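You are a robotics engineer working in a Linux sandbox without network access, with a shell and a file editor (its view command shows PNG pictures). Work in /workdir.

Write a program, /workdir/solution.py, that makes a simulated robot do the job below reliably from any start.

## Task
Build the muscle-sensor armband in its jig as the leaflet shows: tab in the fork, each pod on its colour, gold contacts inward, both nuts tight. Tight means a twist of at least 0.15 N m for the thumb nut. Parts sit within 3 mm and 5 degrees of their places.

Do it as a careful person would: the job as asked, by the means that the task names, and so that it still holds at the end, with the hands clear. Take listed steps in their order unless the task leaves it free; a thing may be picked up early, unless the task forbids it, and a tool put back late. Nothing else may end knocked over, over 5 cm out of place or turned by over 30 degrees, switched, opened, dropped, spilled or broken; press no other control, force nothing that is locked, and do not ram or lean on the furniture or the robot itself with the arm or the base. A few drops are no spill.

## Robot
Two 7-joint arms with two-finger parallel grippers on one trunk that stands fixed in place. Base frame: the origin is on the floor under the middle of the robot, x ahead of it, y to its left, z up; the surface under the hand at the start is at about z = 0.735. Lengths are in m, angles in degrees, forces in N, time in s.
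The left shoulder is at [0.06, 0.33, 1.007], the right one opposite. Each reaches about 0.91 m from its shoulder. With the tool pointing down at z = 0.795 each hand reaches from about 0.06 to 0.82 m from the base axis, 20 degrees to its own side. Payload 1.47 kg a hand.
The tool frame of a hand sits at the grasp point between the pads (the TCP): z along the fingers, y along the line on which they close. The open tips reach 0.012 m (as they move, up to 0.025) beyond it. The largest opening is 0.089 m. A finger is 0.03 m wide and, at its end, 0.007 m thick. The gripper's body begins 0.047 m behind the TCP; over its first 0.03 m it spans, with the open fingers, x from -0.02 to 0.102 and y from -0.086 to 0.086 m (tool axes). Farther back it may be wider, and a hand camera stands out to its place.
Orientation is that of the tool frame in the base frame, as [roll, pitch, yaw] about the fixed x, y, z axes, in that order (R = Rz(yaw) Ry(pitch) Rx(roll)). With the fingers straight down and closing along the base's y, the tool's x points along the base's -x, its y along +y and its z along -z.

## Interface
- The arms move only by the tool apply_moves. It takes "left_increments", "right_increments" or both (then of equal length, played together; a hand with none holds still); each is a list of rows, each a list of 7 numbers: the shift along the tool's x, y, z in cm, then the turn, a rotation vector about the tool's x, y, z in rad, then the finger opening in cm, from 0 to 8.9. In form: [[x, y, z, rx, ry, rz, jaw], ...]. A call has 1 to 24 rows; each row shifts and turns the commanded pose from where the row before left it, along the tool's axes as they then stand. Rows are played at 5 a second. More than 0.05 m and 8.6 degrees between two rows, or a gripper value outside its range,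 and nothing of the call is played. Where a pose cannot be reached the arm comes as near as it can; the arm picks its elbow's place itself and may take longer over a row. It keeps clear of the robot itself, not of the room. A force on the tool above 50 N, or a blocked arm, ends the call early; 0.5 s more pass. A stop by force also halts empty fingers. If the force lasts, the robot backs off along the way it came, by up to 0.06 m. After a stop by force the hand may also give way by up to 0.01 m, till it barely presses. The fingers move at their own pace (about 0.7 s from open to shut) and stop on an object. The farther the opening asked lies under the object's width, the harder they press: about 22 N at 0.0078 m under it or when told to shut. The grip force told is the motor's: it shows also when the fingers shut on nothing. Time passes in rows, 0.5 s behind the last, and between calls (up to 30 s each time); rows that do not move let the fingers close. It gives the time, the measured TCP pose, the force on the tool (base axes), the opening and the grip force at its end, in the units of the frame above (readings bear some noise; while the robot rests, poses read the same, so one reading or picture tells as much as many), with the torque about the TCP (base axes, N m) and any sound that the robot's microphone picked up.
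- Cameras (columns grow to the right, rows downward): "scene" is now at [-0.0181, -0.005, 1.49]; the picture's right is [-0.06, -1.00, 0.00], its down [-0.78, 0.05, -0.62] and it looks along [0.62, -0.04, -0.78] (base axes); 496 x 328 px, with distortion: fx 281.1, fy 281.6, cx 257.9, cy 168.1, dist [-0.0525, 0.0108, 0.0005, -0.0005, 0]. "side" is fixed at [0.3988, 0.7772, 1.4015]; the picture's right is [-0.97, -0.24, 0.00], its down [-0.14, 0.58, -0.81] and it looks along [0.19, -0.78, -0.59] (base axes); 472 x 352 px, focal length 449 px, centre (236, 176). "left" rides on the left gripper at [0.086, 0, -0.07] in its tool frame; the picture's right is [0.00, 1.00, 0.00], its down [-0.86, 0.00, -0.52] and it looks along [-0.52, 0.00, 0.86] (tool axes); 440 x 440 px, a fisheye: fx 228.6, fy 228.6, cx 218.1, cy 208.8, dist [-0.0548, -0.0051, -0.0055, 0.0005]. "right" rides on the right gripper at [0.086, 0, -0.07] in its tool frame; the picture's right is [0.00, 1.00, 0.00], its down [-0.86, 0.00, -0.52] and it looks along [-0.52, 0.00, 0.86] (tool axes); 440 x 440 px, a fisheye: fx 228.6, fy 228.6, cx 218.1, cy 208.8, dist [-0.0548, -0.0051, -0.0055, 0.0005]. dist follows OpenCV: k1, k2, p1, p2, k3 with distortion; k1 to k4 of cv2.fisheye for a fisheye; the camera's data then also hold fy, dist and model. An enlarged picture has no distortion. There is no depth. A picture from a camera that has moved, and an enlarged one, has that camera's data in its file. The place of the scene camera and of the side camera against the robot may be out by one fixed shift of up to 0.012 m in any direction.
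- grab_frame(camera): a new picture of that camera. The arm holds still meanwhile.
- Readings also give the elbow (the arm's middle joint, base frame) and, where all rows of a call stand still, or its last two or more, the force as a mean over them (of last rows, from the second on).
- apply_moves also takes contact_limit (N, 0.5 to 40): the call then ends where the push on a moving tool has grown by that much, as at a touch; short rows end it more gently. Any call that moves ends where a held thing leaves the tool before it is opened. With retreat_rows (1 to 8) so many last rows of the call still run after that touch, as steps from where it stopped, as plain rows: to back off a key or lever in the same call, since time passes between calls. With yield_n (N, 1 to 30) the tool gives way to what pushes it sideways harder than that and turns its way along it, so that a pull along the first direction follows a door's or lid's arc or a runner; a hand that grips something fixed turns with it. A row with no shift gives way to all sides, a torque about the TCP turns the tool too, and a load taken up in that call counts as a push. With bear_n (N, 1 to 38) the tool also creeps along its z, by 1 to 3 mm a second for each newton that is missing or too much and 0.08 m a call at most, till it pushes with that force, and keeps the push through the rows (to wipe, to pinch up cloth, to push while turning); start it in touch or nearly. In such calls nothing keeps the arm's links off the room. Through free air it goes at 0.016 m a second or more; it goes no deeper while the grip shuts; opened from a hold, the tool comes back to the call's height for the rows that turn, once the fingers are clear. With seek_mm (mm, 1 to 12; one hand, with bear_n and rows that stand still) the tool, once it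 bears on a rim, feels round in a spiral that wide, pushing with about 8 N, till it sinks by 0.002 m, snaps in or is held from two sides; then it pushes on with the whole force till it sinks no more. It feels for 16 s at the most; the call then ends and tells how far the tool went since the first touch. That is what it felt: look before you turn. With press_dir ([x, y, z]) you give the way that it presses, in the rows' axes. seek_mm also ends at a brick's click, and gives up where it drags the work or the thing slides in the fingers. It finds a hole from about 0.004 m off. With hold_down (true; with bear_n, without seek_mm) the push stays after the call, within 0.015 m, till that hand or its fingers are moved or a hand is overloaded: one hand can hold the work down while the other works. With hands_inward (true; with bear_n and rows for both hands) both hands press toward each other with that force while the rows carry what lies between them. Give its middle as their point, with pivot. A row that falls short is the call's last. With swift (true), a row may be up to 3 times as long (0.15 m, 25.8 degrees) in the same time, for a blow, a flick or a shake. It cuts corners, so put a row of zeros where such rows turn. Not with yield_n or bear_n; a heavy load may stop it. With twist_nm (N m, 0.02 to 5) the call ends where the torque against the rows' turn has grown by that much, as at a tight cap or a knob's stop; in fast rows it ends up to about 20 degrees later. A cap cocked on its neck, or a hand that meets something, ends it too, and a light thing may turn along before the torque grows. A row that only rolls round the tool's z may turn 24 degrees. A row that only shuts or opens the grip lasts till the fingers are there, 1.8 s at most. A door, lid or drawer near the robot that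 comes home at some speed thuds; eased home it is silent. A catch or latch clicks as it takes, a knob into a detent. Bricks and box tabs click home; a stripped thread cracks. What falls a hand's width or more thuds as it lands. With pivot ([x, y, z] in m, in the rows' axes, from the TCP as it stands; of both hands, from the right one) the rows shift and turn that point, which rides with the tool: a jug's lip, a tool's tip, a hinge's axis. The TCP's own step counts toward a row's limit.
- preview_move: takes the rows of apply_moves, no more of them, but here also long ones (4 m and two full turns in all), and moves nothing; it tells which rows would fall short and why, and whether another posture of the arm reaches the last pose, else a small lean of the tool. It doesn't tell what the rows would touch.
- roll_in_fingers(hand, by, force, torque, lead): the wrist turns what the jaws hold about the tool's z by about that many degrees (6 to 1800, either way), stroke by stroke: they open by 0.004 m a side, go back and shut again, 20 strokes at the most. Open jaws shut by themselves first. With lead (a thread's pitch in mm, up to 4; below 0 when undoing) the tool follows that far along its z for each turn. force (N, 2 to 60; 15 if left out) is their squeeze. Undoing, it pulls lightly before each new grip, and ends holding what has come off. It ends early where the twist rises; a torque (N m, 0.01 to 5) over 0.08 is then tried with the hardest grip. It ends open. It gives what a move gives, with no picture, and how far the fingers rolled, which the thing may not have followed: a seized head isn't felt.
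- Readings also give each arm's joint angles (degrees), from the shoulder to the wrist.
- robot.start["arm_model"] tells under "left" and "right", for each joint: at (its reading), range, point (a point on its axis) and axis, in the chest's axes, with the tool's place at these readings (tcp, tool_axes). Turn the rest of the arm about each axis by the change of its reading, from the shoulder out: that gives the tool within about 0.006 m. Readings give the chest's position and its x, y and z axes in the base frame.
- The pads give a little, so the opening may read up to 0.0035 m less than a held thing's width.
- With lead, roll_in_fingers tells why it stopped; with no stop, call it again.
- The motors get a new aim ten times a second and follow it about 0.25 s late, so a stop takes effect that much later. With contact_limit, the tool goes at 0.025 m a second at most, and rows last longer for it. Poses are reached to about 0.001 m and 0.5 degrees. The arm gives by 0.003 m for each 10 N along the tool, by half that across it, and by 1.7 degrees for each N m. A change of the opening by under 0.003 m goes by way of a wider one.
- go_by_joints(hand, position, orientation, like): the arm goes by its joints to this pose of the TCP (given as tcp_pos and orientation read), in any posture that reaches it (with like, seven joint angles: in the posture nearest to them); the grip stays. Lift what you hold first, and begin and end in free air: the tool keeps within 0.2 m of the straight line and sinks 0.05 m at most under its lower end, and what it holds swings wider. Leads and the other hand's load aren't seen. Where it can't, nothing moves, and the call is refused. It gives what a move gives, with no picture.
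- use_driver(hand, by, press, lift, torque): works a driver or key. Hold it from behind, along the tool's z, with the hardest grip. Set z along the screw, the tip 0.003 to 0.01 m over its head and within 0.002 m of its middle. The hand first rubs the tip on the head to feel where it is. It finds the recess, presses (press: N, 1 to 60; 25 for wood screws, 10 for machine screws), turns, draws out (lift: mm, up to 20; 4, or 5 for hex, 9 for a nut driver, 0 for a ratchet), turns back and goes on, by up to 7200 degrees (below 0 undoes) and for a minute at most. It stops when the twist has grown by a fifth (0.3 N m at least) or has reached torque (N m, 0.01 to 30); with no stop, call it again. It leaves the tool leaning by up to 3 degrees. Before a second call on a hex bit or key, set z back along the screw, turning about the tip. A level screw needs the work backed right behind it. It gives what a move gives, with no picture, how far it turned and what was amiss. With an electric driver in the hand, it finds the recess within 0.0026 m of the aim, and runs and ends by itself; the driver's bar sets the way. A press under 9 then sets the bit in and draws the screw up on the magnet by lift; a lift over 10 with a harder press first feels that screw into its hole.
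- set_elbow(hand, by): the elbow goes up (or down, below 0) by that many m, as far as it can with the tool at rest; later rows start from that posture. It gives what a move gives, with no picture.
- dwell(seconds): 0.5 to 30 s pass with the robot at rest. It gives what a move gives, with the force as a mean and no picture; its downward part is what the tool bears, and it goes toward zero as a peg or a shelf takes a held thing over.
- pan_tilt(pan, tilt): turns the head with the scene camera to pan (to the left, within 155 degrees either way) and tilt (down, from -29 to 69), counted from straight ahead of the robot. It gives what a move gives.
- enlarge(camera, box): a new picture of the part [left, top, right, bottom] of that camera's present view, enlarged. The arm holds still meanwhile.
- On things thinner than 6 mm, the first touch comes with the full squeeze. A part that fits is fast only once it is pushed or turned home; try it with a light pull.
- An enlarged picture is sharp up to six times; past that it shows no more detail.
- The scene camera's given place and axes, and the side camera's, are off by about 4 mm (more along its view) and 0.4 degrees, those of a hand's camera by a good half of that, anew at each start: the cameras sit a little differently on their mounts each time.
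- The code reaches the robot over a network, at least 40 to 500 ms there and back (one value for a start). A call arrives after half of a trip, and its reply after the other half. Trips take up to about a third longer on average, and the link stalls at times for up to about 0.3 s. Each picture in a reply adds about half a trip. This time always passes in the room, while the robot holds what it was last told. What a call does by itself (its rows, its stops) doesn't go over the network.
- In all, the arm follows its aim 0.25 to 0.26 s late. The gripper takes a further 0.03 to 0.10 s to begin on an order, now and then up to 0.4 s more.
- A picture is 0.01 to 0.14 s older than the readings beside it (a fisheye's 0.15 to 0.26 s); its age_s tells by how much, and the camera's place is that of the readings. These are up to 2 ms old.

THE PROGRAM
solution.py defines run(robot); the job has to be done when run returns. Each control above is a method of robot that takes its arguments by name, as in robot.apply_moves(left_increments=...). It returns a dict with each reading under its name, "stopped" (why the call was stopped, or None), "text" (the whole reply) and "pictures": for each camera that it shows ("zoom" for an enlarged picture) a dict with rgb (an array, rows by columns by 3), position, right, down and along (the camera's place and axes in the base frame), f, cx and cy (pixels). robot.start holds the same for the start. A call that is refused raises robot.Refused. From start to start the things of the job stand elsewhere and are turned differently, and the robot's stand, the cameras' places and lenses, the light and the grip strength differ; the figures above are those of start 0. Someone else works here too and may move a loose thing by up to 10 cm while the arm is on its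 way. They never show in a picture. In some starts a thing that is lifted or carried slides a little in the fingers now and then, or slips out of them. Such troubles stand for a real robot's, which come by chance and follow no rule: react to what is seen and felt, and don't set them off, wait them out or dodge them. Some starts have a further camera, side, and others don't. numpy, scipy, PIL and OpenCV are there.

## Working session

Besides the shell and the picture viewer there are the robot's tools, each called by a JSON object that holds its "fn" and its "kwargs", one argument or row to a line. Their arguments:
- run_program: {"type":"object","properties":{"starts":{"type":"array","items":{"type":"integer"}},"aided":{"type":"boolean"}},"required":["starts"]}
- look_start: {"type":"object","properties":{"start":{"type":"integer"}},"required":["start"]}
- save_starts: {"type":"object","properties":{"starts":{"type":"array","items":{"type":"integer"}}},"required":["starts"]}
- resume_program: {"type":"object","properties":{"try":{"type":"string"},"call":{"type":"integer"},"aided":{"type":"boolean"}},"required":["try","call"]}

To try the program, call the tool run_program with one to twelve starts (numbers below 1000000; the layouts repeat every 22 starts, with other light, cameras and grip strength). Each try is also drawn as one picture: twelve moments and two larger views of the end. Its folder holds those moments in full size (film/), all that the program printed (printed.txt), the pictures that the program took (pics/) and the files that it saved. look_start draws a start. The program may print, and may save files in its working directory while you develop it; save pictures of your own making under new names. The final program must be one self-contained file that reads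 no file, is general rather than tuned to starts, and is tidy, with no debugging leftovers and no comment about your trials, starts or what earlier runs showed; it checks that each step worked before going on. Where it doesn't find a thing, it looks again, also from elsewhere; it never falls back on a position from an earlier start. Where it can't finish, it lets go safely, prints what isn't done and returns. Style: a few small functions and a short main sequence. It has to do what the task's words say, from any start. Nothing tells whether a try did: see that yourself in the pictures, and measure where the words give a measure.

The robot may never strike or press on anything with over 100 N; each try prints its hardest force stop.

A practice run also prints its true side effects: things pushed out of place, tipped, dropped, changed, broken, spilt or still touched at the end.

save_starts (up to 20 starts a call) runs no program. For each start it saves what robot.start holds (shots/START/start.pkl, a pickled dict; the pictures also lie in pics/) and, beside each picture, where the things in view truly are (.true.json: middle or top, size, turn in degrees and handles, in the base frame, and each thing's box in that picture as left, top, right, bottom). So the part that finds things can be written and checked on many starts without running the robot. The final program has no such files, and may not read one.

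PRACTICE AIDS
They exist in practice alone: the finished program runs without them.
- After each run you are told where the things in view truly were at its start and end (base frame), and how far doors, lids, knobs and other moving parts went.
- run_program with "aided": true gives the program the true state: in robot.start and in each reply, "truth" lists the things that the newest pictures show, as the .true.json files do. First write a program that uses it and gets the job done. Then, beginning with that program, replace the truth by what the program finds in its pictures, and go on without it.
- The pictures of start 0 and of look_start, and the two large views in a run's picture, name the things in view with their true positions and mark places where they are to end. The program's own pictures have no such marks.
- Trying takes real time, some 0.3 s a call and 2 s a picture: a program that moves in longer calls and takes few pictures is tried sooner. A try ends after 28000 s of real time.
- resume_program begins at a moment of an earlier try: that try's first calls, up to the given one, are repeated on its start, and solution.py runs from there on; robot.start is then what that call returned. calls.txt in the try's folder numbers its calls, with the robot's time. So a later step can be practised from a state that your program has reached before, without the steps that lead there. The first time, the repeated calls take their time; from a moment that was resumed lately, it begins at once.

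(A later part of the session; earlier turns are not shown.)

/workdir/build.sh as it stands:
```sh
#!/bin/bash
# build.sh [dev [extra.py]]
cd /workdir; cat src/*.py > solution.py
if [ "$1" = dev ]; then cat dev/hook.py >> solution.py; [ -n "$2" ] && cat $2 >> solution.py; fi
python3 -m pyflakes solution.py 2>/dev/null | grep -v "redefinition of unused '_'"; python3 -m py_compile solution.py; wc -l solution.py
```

```bash
cd /workdir && cat src/c_robot.py src/d_cell.py
```

```text
# ---------------------------------------------------------------- the robot

class Trouble(Exception):
    """A step did not work out."""


class Link:
    """Calls the robot's controls and keeps its newest readings."""

    def __init__(self, robot):
        self.robot, self.now = robot, dict(robot.start)

    def __call__(self, control, **arguments):
        try:
            reply = getattr(self.robot, control)(**arguments)
        except self.robot.Refused as refusal:
            raise Trouble(f'{control} was refused: {refusal}')
        self.now.update(reply)
        return reply


class Camera:
    def __init__(self, link, name):
        self.link, self.name, self.mount, self.cast = link, name, np.eye(4), TABLE_TINT
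        self.lens = link.robot.start['pictures'][name]

    def look(self, told, points, hands=(), tiles=(1, 1)):
        """An enlarged view of the points, from the pose that the camera is told to have."""
        lens, tiles = self.lens, np.array(tiles)
        K = np.array([[lens['f'], 0, lens['cx']], [0, lens['fy'], lens['cy']], [0, 0, 1]])
        model, size = cv2.fisheye if lens['model'] == 'fisheye' else cv2, np.array(lens['rgb'].shape[1::-1])
        ahead = np.maximum(carry(inv(told @ self.mount), points), [-9, -9, 0.02])
        ahead = np.clip(ahead / ahead[:, 2:], -1, 1)
        uv = model.projectPoints(ahead[:, None], np.zeros(3), np.zeros(3), K, lens['dist'])[0][:, 0]
        low, high = np.clip([uv.min(0), uv.max(0)], 0.05 * size, 0.95 * size)
        pitch = (high - low) / (tiles + 0.15)
        half = size * np.clip((1.15 * pitch / size).max(), 1 / 6, 0.9) / 2
        middles = [np.clip(low + (np.add(k, 0.575)) * pitch, half, size - 1 - half) for k in np.ndindex(*tiles)]
        boxes = [np.r_[m - half, m + half].round().astype(int).tolist() for m in middles]
        pictures = [self.link('enlarge', camera=self.name, box=box)['pictures']['zoom'] for box in boxes]
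        return stitch(self, pictures, hands)


def hand_boxes(gap):
    """The gripper as boxes in the tool frame, each with its x, y and z range: fingers first, camera last."""
    g, boxes = gap * 500, []
    for a, b, *z in ((0, 7, 13, 25), (0, 14, -15, 13), (-4, 18, -25, -15), (-4, 33, -35, -25), (-4, 55, -47, -35)):
        boxes += [(-15.5, 15.5, g + a, g + b, *z), (-15.5, 15.5, -g - b, -g - a, *z)]
    boxes += [(-22, 32, -65, 65, -78, -47), (-60, 60, -65, 65, -300, -78), (32, 102, -25, 25, -110, -52)]
    return np.reshape(boxes, (-1, 3, 2)) / 1000


def clearance(boxes, T, cloud):
    """How far boxes at the pose T stay from a cloud of points, up to 2 cm; below 0 they overlap."""
    points = carry(inv(T), cloud)
    points = points[((points > boxes[..., 0].min(0) - 0.02) & (points < boxes[..., 1].max(0) + 0.02)).all(1)]
    return (np.abs(points[:, None] - boxes.mean(2)) - np.diff(boxes)[..., 0] / 2).max(2).min(initial=0.02)


def lowest(boxes, T):
    return T[2, 3] + (boxes * T[2, :3, None]).min(2).sum(1).min()


def distance(A, B):
    """How far apart two poses are, in mm and in degrees."""
    return 1000 * np.linalg.norm(A[:3, 3] - B[:3, 3]), np.degrees(np.linalg.norm(rotvec(A[:3, :3] @ B[:3, :3].T)))


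class Arm:
    def __init__(self, link, name):
        self.link, self.name, self.side = link, name, 1 if name == 'left' else -1
        model, chest = link.now['arm_model'][name], pose(link.now['chest position'], np.array(link.now['chest axes']).T)
        self.at, self.limits = np.radians(model['at']), np.radians(model['range'])
        self.points, self.axes = carry(chest, np.array(model['point'])), unit(np.array(model['axis']) @ chest[:3, :3].T)
        self.tool, self.shoulder = chest @ pose(model['tcp'], np.array(model['tool_axes']).T), self.points[0]
        self.camera, self.aim, self.jaw, self.load = Camera(link, name), self.pose, 0.089, None
        self.eye = inv(self.pose) @ picture_pose(self.camera.lens)
        self.home = pose([0.27, 0.45, 1.02] if name == 'left' else [0.46, -0.33, 1.09], about(X, 180))
        self.fence = -np.inf  # No joint goes farther to the right.

    def read(self, reading):
        return self.link.now[f'{self.name}_{reading}']

    @property
    def pose(self):
        return pose(self.read('tcp_pos'), Rotation.from_euler('xyz', self.read('orientation'), degrees=True).as_matrix())

    def look(self, points):
        """An enlarged view of the points, taken once the arm has settled."""
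        self.link('dwell', seconds=1)
        return self.camera.look(self.pose @ self.eye, points, self.solids())

    def solids(self):
        """The fingers and the gripper's body, which may hide things from a camera."""
        normals = np.r_[-np.eye(3), np.eye(3)]
        boxes = hand_boxes(self.read('finger_gap'))[:-2]
        return placed([np.c_[normals, np.r_[-box[:, 0], box[:, 1]]] for box in boxes], self.pose)

    def forward(self, q):
        """The tool's pose at these joint angles, and the joints' places and axes."""
        T, points, axes = np.eye(4), [], []
        for axis, point, change in zip(self.axes, self.points, q - self.at):
            points.append(carry(T, point))
            axes.append(T[:3, :3] @ axis)
            T = T @ turned(np.eye(4), turn(axis * change), point)
        return T @ self.tool, np.array(points), np.array(axes)

    def spare(self, T):
        """How much farther the arm could stretch at this pose of the tool."""
        wrist = carry(inv(T), self.shoulder) + 0.247 * Z
        return 0.646 - np.hypot(np.hypot(*wrist[:2]) - 0.076, wrist[2])

    def within_reach(self, T):
        while self.spare(T) < 0 and np.linalg.norm((T[:3, 3] - self.shoulder)[:2]) > 0.3:
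            T = pose(unit(self.shoulder - T[:3, 3]) * [0.002, 0.002, 0]) @ T
        return T

    def posture(self, T):
        """Joint angles for a pose, with the elbow up and no joint near its end, or None."""
        out = T[:3, 3] - 0.2 * T[:3, 2] - self.shoulder
        q, free = np.r_[-self.side * np.arctan2(out[1], out[0]), np.radians([25, 0, 95, 0, 60, 0])], [0, 1, 3, 4, 5, 6]
        R = self.forward(q)[0][:3, :3].T @ T[:3, :3]
        q[6] = -self.side * np.arctan2(R[1, 0] - R[0, 1], R[0, 0] + R[1, 1])
        for _ in range(40):
            now, points, axes = self.forward(q)
            miss = np.r_[(T - now)[:3, 3], 0.3 * rotvec(T[:3, :3] @ now[:3, :3].T)]
            if np.linalg.norm(miss) < 5e-4:
                q = (q + np.pi) % (2 * np.pi) - np.pi
                within = np.all(np.abs(q - self.limits.mean(1)) < np.diff(self.limits)[:, 0] / 2 - 0.1)
                return q if within and points[3:, 1].min() > self.fence else None
            J = np.c_[np.cross(axes, now[:3, 3] - points), 0.3 * axes][free].T
            step = J.T @ np.linalg.solve(J @ J.T + (1e-6 + 0.02 * miss @ miss) * np.eye(6), miss)
            q[free] += step * min(1, 0.5 / np.abs(step).max())
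        return None

    def move(self, *path, step=0.045, **options):
        """Moves the tool straight from pose to pose. Tells whether it got there."""
        rows, way = [], unit((path[-1] - (self.aim, *path)[-2])[:3, 3])
        for T in path:
            change = inv(self.aim) @ T
            shift, spin, self.aim = change[:3, 3], rotvec(change[:3, :3]), T
            n = int(max(np.linalg.norm(shift) / step, np.linalg.norm(spin) / 0.14)) + 1
            rows += [np.r_[turn(-spin * k / n) @ shift * 100 / n, spin / n, self.jaw * 100].tolist() for k in range(n)]
        stopped = any(self.link('apply_moves', **{f'{self.name}_increments': rows[k:k + 24]}, **options)['stopped']
                      for k in range(0, len(rows), 24))
        if stopped and 'contact_limit' in options:
            self.aim = pose(way * (way @ (self.pose - self.aim)[:3, 3])) @ self.aim
        astray = max(distance(self.pose, self.aim)) > 3.5
        if astray:
            self.aim = self.pose
        return not (stopped or astray)

    def correct(self):
        """Has the next move make up for most of what the tool is off its aim."""
        self.aim = pose(0.7 * (self.pose - self.aim)[:3, 3]) @ self.aim

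    def set_jaw(self, opening):
        self.jaw = float(np.clip(opening, 0, 0.089))
        self.move(self.aim)

    def holds_something(self):
        return self.read('finger_gap') > self.jaw + 0.003 and self.read('grasp_force') > 5

    def jump(self, T):
        """Goes to a pose by the joints, which keeps the elbow upright, or else along that way in rows."""
        q, euler = self.posture(T), Rotation.from_matrix(T[:3, :3]).as_euler('xyz', degrees=True)
        if q is not None:
            with suppress(Trouble):
                stopped = self.link('go_by_joints', hand=self.name, position=T[:3, 3].tolist(),
                                    orientation=euler.tolist(), like=np.degrees(q).tolist())['stopped']
                self.aim = self.pose if stopped else T
                return not stopped
        _, passed = self.route(self.aim, T, 0) or ([], [])
        return self.move(*passed[1:-1], T, step=0.02)

    def route(self, A, B, splits=2):
        """The stops of a way by the joints, enough that it neither sags nor swings wide, and the poses passed."""
        q0, q1 = self.posture(A), self.posture(B)
        if q0 is None or q1 is None:
            return None
        count = int(max(distance(A, B)[0] / 25, np.abs(q1 - q0).max() / 0.12)) + 3
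        passed = [self.forward(q)[0] for q in np.linspace(q0, q1, count)]
        line, track = np.linspace(A[:3, 3], B[:3, 3], count), np.array(passed)[:, :3, 3]
        if splits and (track[:, 2].min() < line[:, 2].min() - 0.015 or np.linalg.norm(track - line, axis=1).max() > 0.15):
            middle = self.within_reach(pose(line[count // 2], passed[count // 2][:3, :3]))
            first, second = self.route(A, middle, splits - 1), self.route(middle, B, splits - 1)
            if first and second:
                return first[0] + second[0], first[1] + second[1]
        return [B], passed

    def travel(self, T, cloud, load=()):
        """Goes through the air to a pose. It sets out and arrives as much higher and farther back as
        keeps hand and load clear of the cloud."""
        start, boxes = self.aim, np.array([*hand_boxes(max(self.jaw, self.read('finger_gap'))), *load])
        room = min(0.012, clearance(boxes, start, cloud), clearance(boxes, T, cloud)) - 0.003
        low, best = min(lowest(boxes, start), lowest(boxes, T)) - 0.005, (-np.inf, start, [T])
        detours = [pose([-back, 0, up]) for back, up in ((0, 0), (0, 0.02), (0.03, 0.02), (0.07, 0.04), (0.13, 0.06))]
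        for i, k in sorted(np.ndindex(5, 5), key=sum):
            A, B = self.within_reach(detours[i] @ start), self.within_reach(detours[k] @ T)
            stops, passed = self.route(A, B) or ([], [])
            margin = min((min(clearance(boxes, P, cloud) - room, lowest(boxes, P) - low) for P in passed), default=-np.inf)
            best = max(best, (margin, A, stops), key=lambda way: way[0])
            if margin > 0:
                break
        for go, P in ((self.move, best[1]), *((self.jump, P) for P in best[2]), (self.move, T)):
            if max(distance(self.aim, P)) > 0.3 and not go(P) and max(distance(self.pose, P)) > 12:
                raise Trouble(f'the {self.name} arm was stopped on its way')


# ---------------------------------------------------------------- the parts and where they are

UPRIGHT = [np.eye(3)]
POD_RESTS = UPRIGHT + [about(X, 90) @ about(Z, a) for a in (0, 90, 180, 270)]
NUT_RESTS = [about(Y, a) for a in (0, 90, 180)]
Grip = namedtuple('Grip', 'pose width cost')
Goal = namedtuple('Goal', 'pose cost lean seat')


def grips_round(point, across, width, holds, extra=0):
    """Grips that close across a point, from all sides. A hold is how far the point lies from the
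    finger tips and aside (mm), and its cost."""
    for flip, tilt, (depth, aside, cost) in itertools.product((0, 180), range(-180, 180, 15), holds):
        for offset in {aside, -aside}:
            R = across @ about(Z, flip) @ DOWN @ about(Y, tilt)
            yield Grip(pose((point + R @ [offset, 0, depth - 25]) / 1000, R), width, cost + extra)


def pod_grips():
    """Near a pod's top; at need near its foot, or from end to end."""
    holds = (11, 0, 0), (4, 0, 1.2), (3, 11, 10), (11, 4, 1.3), (0, 7, 4), (-3, 0, 12)
    for height, extra in ((36, 0), (18, 70)):
        yield from grips_round([0, -0.8, height], np.eye(3), 0.0168, holds, extra)
        yield from grips_round([0, -0.8, height], about(Z, 90), 0.026, holds[:-1], extra)
    yield from grips_round([0, 0, 27], about(X, 90), 0.054, holds[:3], 80)


def nut_grips():
    holds = (5.5, 0, 0), (2, 0, 6), (2.5, 8, 3), (-1, 7, 12), (1, 12, 30)
    for yaw in range(0, 180, 30):
        yield from grips_round([0, 0, 9.5], about(Z, yaw), 0.0218, holds)


def band_grips():
    """Across a ring's band at one of its slots."""
    for yaw, flip, tilt in itertools.product(SLOTS.values(), (90, 270), range(-30, 31, 15)):
        R = about(Z, yaw + flip) @ DOWN @ about(Y, tilt)
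        T = pose(about(Z, yaw) @ X * PITCH_CIRCLE / 1000 - R @ [-0.008 * np.sign(R[2, 0].round(3)), 0, 0.025], R)
        yield Grip(raised(T, 0.0025 - lowest(hand_boxes(0.0185), T)), 0.0185, abs(tilt) / 5)


class Thing:
    """A shape with its pose as far as known, and the grade of the picture that gave it."""

    def __init__(self, name, shape, grips=(), seats=(), entry=0, lean=1, yaws=(0,), rests=UPRIGHT, screwed=False):
        self.name, self.shape, self.grips, self.seats, self.screwed = name, shape, list(grips), seats, screwed
        self.entry, self.lean, self.yaws, self.rests, self.small = entry, lean, yaws, rests, shape.small
        self.pose, self.grade, self.done, self.in_sight = None, 0, False, False
        self.last_at, self.not_at, self.last_overview = [], [], None
        self.goes = self.pushes = self.misses = 0

    @property
    def middle(self):
        return carry(self.pose, self.shape.middle)

    @property
    def cloud(self):
        return carry(self.pose, self.shape.cloud)

    def surroundings(self, margin):
        return (self.cloud[::9, None] + margin * np.r_[np.eye(3), -np.eye(3)]).reshape(-1, 3)

    def sits_at(self, T, above=0):
        """Whether the thing is in this pose, or no more than so much above it."""
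        off, axes = self.middle - carry(T, self.shape.middle), [2] if self.screwed else [0, 2]
        return np.linalg.norm(off - np.clip(off[2], 0, above) * Z) < 0.0025 and \
            all(angle(self.pose[:3, k], T[:3, k]) < 0.15 / self.shape.radius for k in axes)

    def lose(self):
        if self.grade > SURE:
            self.last_at = [self.middle]
        self.pose, self.grade, self.done = None, 0, False


def armband():
    """The parts in the leaflet's order. Their seats are given from the pod ring's place."""
    def seat(a, z, yaw):
        return pose(about(Z, a) @ X * PITCH_CIRCLE / 1000 + z * Z, about(Z, yaw))
    studs = [seat(a, 0.0565, yaw) for a in (0, 180) for yaw in range(0, 360, 30)]
< truncated lines 291-307 >
... self.parts = Thing('jig', jig_shape()), Thing('leaflet', leaflet_shape()), armband()
        self.ring, *self.pods, self.top = self.parts[:-2]
        self.floor, self.head_pose, self.overview = TABLE, None, None
        self.wall = self.clutter = np.zeros((0, 3))

    @property
    def loose(self):
        return [part for part in self.parts if not part.done]

    def known(self, but=None):
        return [t for t in (self.jig, self.leaflet, *self.parts) if t.pose is not None and t is not but]

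    def cloud(self, but=None):
        return np.concatenate([self.wall, *(t.cloud for t in self.known(but))])

    def blockers(self, but=None):
        return [s for t in self.known(but) for s in placed(t.shape.solids, t.pose)]

    def park(self, arm):
        if max(distance(arm.pose, arm.home)) > 15:
            arm.travel(arm.home, self.cloud())

    def go(self, arm, T):
        """Takes an empty hand to a pose, the other one out of its way."""
        self.park(self.arms[arm is self.arms[0]])
        arm.travel(T, self.cloud())

    def look_over_table(self):
        for arm in self.arms:
            self.park(arm)
        corners = np.array([[0.33, 0.6, TABLE], [0.33, -0.5, TABLE], [1, 0.1, TABLE + 0.05]])
        self.overview = self.head.look(self.head_pose, corners, [s for arm in self.arms for s in arm.solids()], (3, 2))
        return self.overview

    def poses_to_look_from(self, arm, point, range_):
        """Poses of a hand, all round a point, from which its camera looks at that point."""
        cloud, out = np.r_[self.cloud(), self.clutter], unit(np.cross(point - arm.shoulder, Z))
        for lean, yaw in itertools.product((0, 15, 30, 45), range(0, 360, 30)):
            R = about(out, lean) @ about(Z, yaw) @ DOWN
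            T = pose(point - R @ carry(arm.eye, range_ * Z), R)
            if arm.spare(T) > 0.01 and lowest(hand_boxes(0.089), T) > self.floor + 0.095 \
                    and clearance(hand_boxes(0.089), T, cloud) > 0.019 and arm.posture(T) is not None:
                yield T

    def tour(self, arm, point, count):
        """Takes a hand to so many poses, as unlike as can be, from which it looks at a point."""
        poses, used = list(self.poses_to_look_from(arm, point, 0.26)), []
        for _ in range(min(count, len(poses))):
            used.append(max(poses, key=lambda T: min((distance(T, U)[1] for U in used), default=0)
                            - angle(T[:3, 2], -Z) / 3))
            self.go(arm, used[-1])
            yield

    def nearest_arm(self, point):
        return min(self.arms, key=lambda arm: np.linalg.norm(arm.shoulder - point))

    def two_views(self, arm, points):
        """Views of the points from a little to the left and to the right of where a hand is, and so
        far back that the fingers do not hide them."""
        here, views = arm.aim, []
        back = np.clip(0.024 - (carry(inv(here), points) @ [1, 0, 0.75]).min(), 0, 0.03)
        for side in (-0.04, 0.04):
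            T = here @ pose([-back, side, 0])
            T = arm.within_reach(raised(T, max(0, (here - T)[2, 3])))
            ways = (T, arm.within_reach(here @ pose(side * Y)))
            arm.move(next((T for T in ways if clearance(hand_boxes(arm.jaw), T, self.cloud()) > 0.005), here), step=0.02)
            views.append(arm.look(points))
        return views

    def seats(self, part):
        """The poses in which a part belongs in the armband."""
        base = self.ring.pose if self.ring.done else raised(self.jig.pose, PLATE)
        taken = [p for p in self.parts if p.done and p is not part and p.screwed]
        return [base @ seat for seat in part.seats if not any(p.sits_at(base @ seat) for p in taken)]

    def rest_poses(self, part, place):
        """How a part may rest at a place: on the table, on the jig's plate or on what is built there."""
        x, y, _ = carry(inv(self.jig.pose), place)
        heights = [PLATE * (max(abs(x), abs(y + 0.01)) < 0.087)]
        if self.ring.done and np.hypot(x, y) < 0.06 + part.shape.radius and part.shape.colour in ('teal', 'white'):
            heights.append(0.062)
        return [T for h in heights for T in resting(part.shape, place, self.floor + h, part.rests, part.yaws)]

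    def may_be_at(self, part, place):
        taken = [t.middle for t in self.known(part) if t.grade > SURE and t.small and part.small]
        return np.linalg.norm((place - self.nearest_arm(place).shoulder)[:2]) < 0.92 and \
            all(np.linalg.norm(place - p) > 0.014 for p in taken + part.not_at)

    def buried(self, part, match):
        """Whether a match puts a small part into the table or a fixture."""
        middle = carry(match.pose, part.shape.middle)
        core = middle + 0.45 * (carry(match.pose, part.shape.cloud) - middle)
        solids = [s for t in (self.jig, self.leaflet) for s in placed(t.shape.solids, t.pose)]
        return part.small and (middle[2] < self.floor or hidden(core, middle + Z, solids).any())

    def trust(self, part, match):
        """A match's grade, less if it lies on clutter. It is nil if the part cannot be there, or if the
        match was to be seen already while the part was elsewhere."""
        middle, eye = carry(match.pose, part.shape.middle), self.overview.pose[:3, 3]
        view, place = part.last_overview or (None, middle)
        if self.buried(part, match) or not self.may_be_at(part, middle) or np.linalg.norm(middle - place) > 0.025 \
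                and best_match([view], part.shape, [match.pose], ON_FLOOR).grade > 0.8 * match.grade:
            return 0
        behind = eye + (middle - eye) * (TABLE - eye[2]) / (middle - eye)[2]
        return match.grade - 0.25 * any(np.linalg.norm((self.clutter - behind)[:, :2], axis=1) < 0.012)

    def search(self, view, part):
        """Looks all over a view for a part and keeps the best place for it."""
        eye, blockers = view.pose[:3, 3], self.blockers(part)
        places = (p for p in likely_places(view, part.shape)
                  if self.may_be_at(part, p) and not hidden(p[None] + PLATE * Z, eye, [*blockers, *view.hands])[0])
        for place in itertools.chain(part.last_at, places):
            guesses = self.rest_poses(part, place)
            if view.holds(view.project(carry(guesses[0], part.shape.middle))):
                match = locate([view], part.shape, guesses, 0.03, ON_FLOOR, blockers, 3)
                grade = self.trust(part, match) if match.grade > part.grade else 0
                if grade > max(part.grade, POOR):
                    part.pose, part.grade = match.pose, grade
            if part.grade > CERTAIN:
                break

    def survey(self):
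        """Sees whether the loose parts are still where they were, and seeks those that are not."""
        view = self.look_over_table()
        loose = sorted(self.loose, key=lambda p: (p.small, p.shape.colour == 'white'))
        for part in (p for p in loose if p.pose is not None):
            match = locate([view], part.shape, [part.pose], 0.003, ON_FLOOR, self.blockers(part), also=[part.pose])
            if match.grade > FAIR and part.grade > CERTAIN:
                part.last_overview = view, part.middle
            elif match.grade < 0.35 and view.outline(part.shape, part.pose, self.blockers(part))[2] > 0.5:
                part.lose()
        for part in (p for p in loose if p.pose is None):
            self.search(view, part)
            if part.grade > CERTAIN:
                part.last_overview = view, part.middle

    def inspect(self, arm, part):
        """Finds the exact pose of a part that a hand is above. Tells whether it is there."""
        sure, expected = part.grade > SURE, part.middle
        for _ in range(2):
            place, views = part.middle, self.two_views(arm, part.surroundings(0.014))
            seats = [T for T in self.seats(part) if np.linalg.norm(carry(T, part.shape.middle) - place) < 0.03]
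            match = recognise(views, part.shape, [part.pose, *seats[:2]], [part.pose, *self.rest_poses(part, place)],
                              self.blockers(part))
            found = carry(match.pose, part.shape.middle)
            if match.grade < 0.4 or np.linalg.norm(found - place) < 0.012:
                break
            part.pose = match.pose
        likely = not part.small or sure and np.linalg.norm(found - expected) < 0.005
        if min(match.grade, match.chamfer_grade + 0.25) < (0.42 if likely else 0.55) or self.buried(part, match):
            part.not_at.append(place)
            part.lose()
            return False
        part.pose, part.grade, part.last_at, part.not_at = match.pose, 1, [], []
        if part.screwed and angle(match.pose[:3, 2], Z) > 10:
            part.pose = match.pose @ pose(R=about(Z, np.degrees(np.arctan2(match.pose[2, 1], match.pose[2, 0]))))
        return True

    def confirm(self, part):
        """Takes a closer look at where a part seems to be."""
        if part.pose is None:
            return False
        arm = self.nearest_arm(part.middle)
        for _ in self.tour(arm, part.middle, 1):
            return self.inspect(arm, part)
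        part.not_at.append(part.middle)
        part.lose()
        return False

    def views_all_over(self, first):
        """Views by the hands' cameras of these places and of the jig, then of the table round it. The
        head's view comes after each lot, once for each of its likeliest matches."""
        around = [self.jig.middle + [x, y, 0] for x in (0.08, -0.2) for y in (0.25, -0.25)]
        for points in ([*first, self.jig.middle], around):
            for point in points:
                arm, point = self.nearest_arm(point), np.r_[point[:2], self.floor + 0.02]
                for _ in self.tour(arm, point, 2):
                    yield arm.look(point + disc(0.14, 0))
            yield from [self.overview] * 3

    def seek(self, part):
        """Makes sure of a part that the head's camera does not show well. Tells whether it was found."""
        views = self.views_all_over(part.last_at)
        while not self.confirm(part):
            view = next(views, None)
            if view is None:
                part.not_at, part.last_overview = [], None
                return False
            self.search(view, part)
        return True

    def check_pods(self):
        """Takes a seated pod for loose again if the head's camera, which showed it, does so no more."""
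        for pod in (p for p in self.pods if p.done):
            blockers = self.blockers(pod)
            grade = best_match([self.overview], pod.shape, [pod.pose], ON_FLOOR, blockers).grade
            if pod.in_sight and grade < 0.15 and self.overview.outline(pod.shape, pod.pose, blockers)[2] > 0.4:
                pod.lose()
            pod.in_sight, pod.last_overview = grade > 0.4, None

    def find_parts(self):
        """Makes sure of the loose parts. One that was sought in vain is sought again when its turn comes."""
        self.survey()
        if self.top.grade > SURE and not self.top.done:
            self.check_pods()
        for part in self.loose:
            if part.grade < CERTAIN and (part is self.loose[0] or not part.misses):
                part.misses += not self.seek(part)

    def find_jig(self):
        """The jig's pose as the head's camera shows it, and that pose brought to the table's height."""
        view, shape, play = self.look_over_table(), self.jig.shape, slack(20, [0.4, 0.4, 5])
        for place in itertools.islice(likely_places(view, shape), 4):
            guesses = [pose([*place[:2], TABLE], about(Z, a)) for a in range(-110, -69, 2)]
            seen = locate([view], shape, guesses, 0.06, play, tries=2).pose
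            guesses = [level(view, seen, TABLE + height) for height in np.arange(-0.025, 0.036, 0.005)]
            match = locate([view], shape, guesses, 0.015, play, tries=len(guesses), also=[seen])
            if match.grade > FAIR:
                return match.pose, level(view, match.pose, TABLE)
        raise Trouble('the jig is not to be seen')

    def find_obstacles(self):
        """Finds the leaflet, the wall at the table's right edge, and other bulky things on the table."""
        behind = self.jig.pose @ pose(0.16 * Y)
        view = self.head.look(self.head_pose, carry(behind, 1.3 * self.leaflet.shape.cloud - 0.05 * Y))
        guesses = [behind @ pose(R=about(Z, a)) for a in range(-10, 11, 2)]
        found = locate([view], self.leaflet.shape, guesses, 0.08, slack([20, 20, 0.1], [0.2, 0.2, 5]), tries=2).pose
        self.leaflet.pose, view = found @ pose(-0.004 * Y), self.overview
        grid, table = table_map(view, 'table')
        edge = grid[np.argmax((table[:, 25:125] > 0.5).mean(1) > 0.3), 0, 1]
        self.wall = np.mgrid[0.2:1:0.02, edge:edge + 0.01, TABLE:TABLE + 0.4:0.02].reshape(3, -1).T
        self.arms[1].fence = min(edge + 0.1, self.arms[1].shoulder[1] - 0.01)
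        covered = hidden(grid.reshape(-1, 3), view.pose[:3, 3], [*self.blockers(), *view.hands]).reshape(table.shape)
        other = np.uint8((table < 0.5) & view.holds(view.project(grid)) & ~covered)
        bulky = grid[::3, ::3][cv2.morphologyEx(other, cv2.MORPH_OPEN, np.ones((12, 12)))[::3, ::3] > 0]
        self.clutter = np.concatenate([bulky + height * Z for height in (0.02, 0.05, 0.08, 0.11, 0.14)])

    def calibrate(self, arm, count, play):
        """Fits the jig's pose and the mount of a hand's camera to views from several sides."""
        jig, views, blockers = self.jig, [], self.blockers(self.jig)
        for _ in self.tour(arm, jig.middle, count):
            views += self.two_views(arm, carry(jig.pose, rect(210, 210, 8, y=-10) / 1000))
        if not views:
            raise Trouble(f'the {arm.name} camera cannot get to the jig')
        jig.pose = align(views, jig.shape, jig.pose, play, blockers)
        if np.mean([judge(view, jig.shape, jig.pose, blockers)[1] for view in views]) < POOR:
            raise Trouble(f'the {arm.name} camera does not show the jig as it should')

    def set_up(self, pan, tilt):
        """Turns the head, finds the jig and the obstacles, and brings the three cameras into line on the jig."""
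        for arm in self.arms:
            arm.jump(arm.home)
            arm.camera.mount = self.head.mount = np.eye(4)
        self.link('pan_tilt', pan=pan, tilt=tilt)
        self.head_pose = picture_pose(self.link('grab_frame', camera='scene')['pictures']['scene'])
        seen, self.jig.pose = self.find_jig()
        self.head.mount = inv(self.head_pose) @ self.jig.pose @ inv(seen) @ self.head_pose
        self.find_obstacles()
        near, leaflet = self.nearest_arm(self.jig.middle), inv(self.jig.pose) @ self.leaflet.pose
        self.calibrate(near, 3, slack([20, 20, 0.2], [0.005, 0.005, 2]))
        self.leaflet.pose, self.floor = self.jig.pose @ leaflet, self.jig.pose[2, 3]
        self.head.mount = inv(self.head_pose) @ self.jig.pose @ inv(seen) @ self.head_pose
        self.calibrate(self.arms[near is self.arms[0]], 2, slack(0, 0))
```

```bash
cd /workdir && sed -n 1,60p src/a_geometry.py; ./build.sh; python -m pyflakes solution.py 2>&1 | head; grep -n "open(\|pickle\|truth\|imwrite" solution.py
```

```text
"""Builds the muscle-sensor armband in its jig.

The parts are found by fitting their shapes to camera pictures. Each is then picked, measured in
the fingers, set in its place and looked at again. Poses are 4 x 4 matrices in the base frame.
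"""
import itertools
from collections import namedtuple
from contextlib import suppress

import cv2
import numpy as np
from numpy.lib.stride_tricks import sliding_window_view
from scipy.linalg import block_diag
from scipy.spatial import cKDTree
from scipy.spatial.transform import Rotation

X, Y, Z = np.eye(3)
DOWN = np.diag([-1.0, 1, -1])
TABLE = 0.735
PLATE = 0.008
AIR = 0.087  # What is so high above the table passes over all parts.
# The pods in the leaflet's order, each with the angle of its slot in the ring.
SLOTS = dict(green=144, yellow=108, orange=72, red=36, black=324, white=288, purple=252, blue=216)
PITCH_CIRCLE = 53
MOST_GOES, MOST_MISSES = 16, 3  # A part is given up after so many goes, or vain searches.
# A tint is log(red / green), log(blue / green) and log(brightness). Those of the COLOURS are given
# less the table's, in shade and in sheen.
TABLE_TINT = -0.25, -0.13
COLOURS = dict(
    table=[(0, 0, -0.4), (0.03, 0, 0.15)], green=[(-0.45, -0.45, -0.35), (-0.17, -0.27, 0.15)],
    yellow=[(0.42, -1.15, 0.1), (0.38, -0.6, 0.55)], orange=[(0.85, -0.82, -0.05), (0.68, -0.38, 0.4)],
    red=[(1.25, -0.03, -0.3), (0.93, 0.05, 0.15)], black=[(0.21, 0.11, -1.1), (0.25, 0.12, -0.45)],
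    white=[(0.27, 0.07, 0.35), (0.28, 0.08, 0.85)], purple=[(0.62, 0.78, -0.2), (0.52, 0.58, 0.25)],
    blue=[(-0.3, 0.6, -0.25), (-0.08, 0.48, 0.15)], teal=[(-0.6, 0.14, -0.6), (-0.45, 0.13, 0.15)],
    gold=[(0.35, -0.35, -0.45), (0.42, -0.45, 0.1)], steel=[(0.27, 0.11, 0.05), (0.27, 0.11, 0.45)],
    slate=[(0.22, 0.12, -0.6), (0.26, 0.14, 0.07)])


# ---------------------------------------------------------------- poses

def unit(v):
    return v / (np.linalg.norm(v, axis=-1, keepdims=True) + 1e-12)


def turn(vector):
    return cv2.Rodrigues(np.asarray(vector, float))[0]


def about(axis, degrees):
    return turn(axis * np.radians(degrees))


def rotvec(R):
    return Rotation.from_matrix(R).as_rotvec()


def angle(a, b):
    return np.degrees(np.arccos(np.clip(unit(a) @ unit(b), -1, 1)))


1488 solution.py
python3.13: No module named pyflakes
```

```bash
cd /workdir && cp -r src src_v9 && cp solution.py solution_v9.py && md5sum solution.py
```

```text
894af0aba741c0d0924a3ba3daab4b5b  solution.py
```

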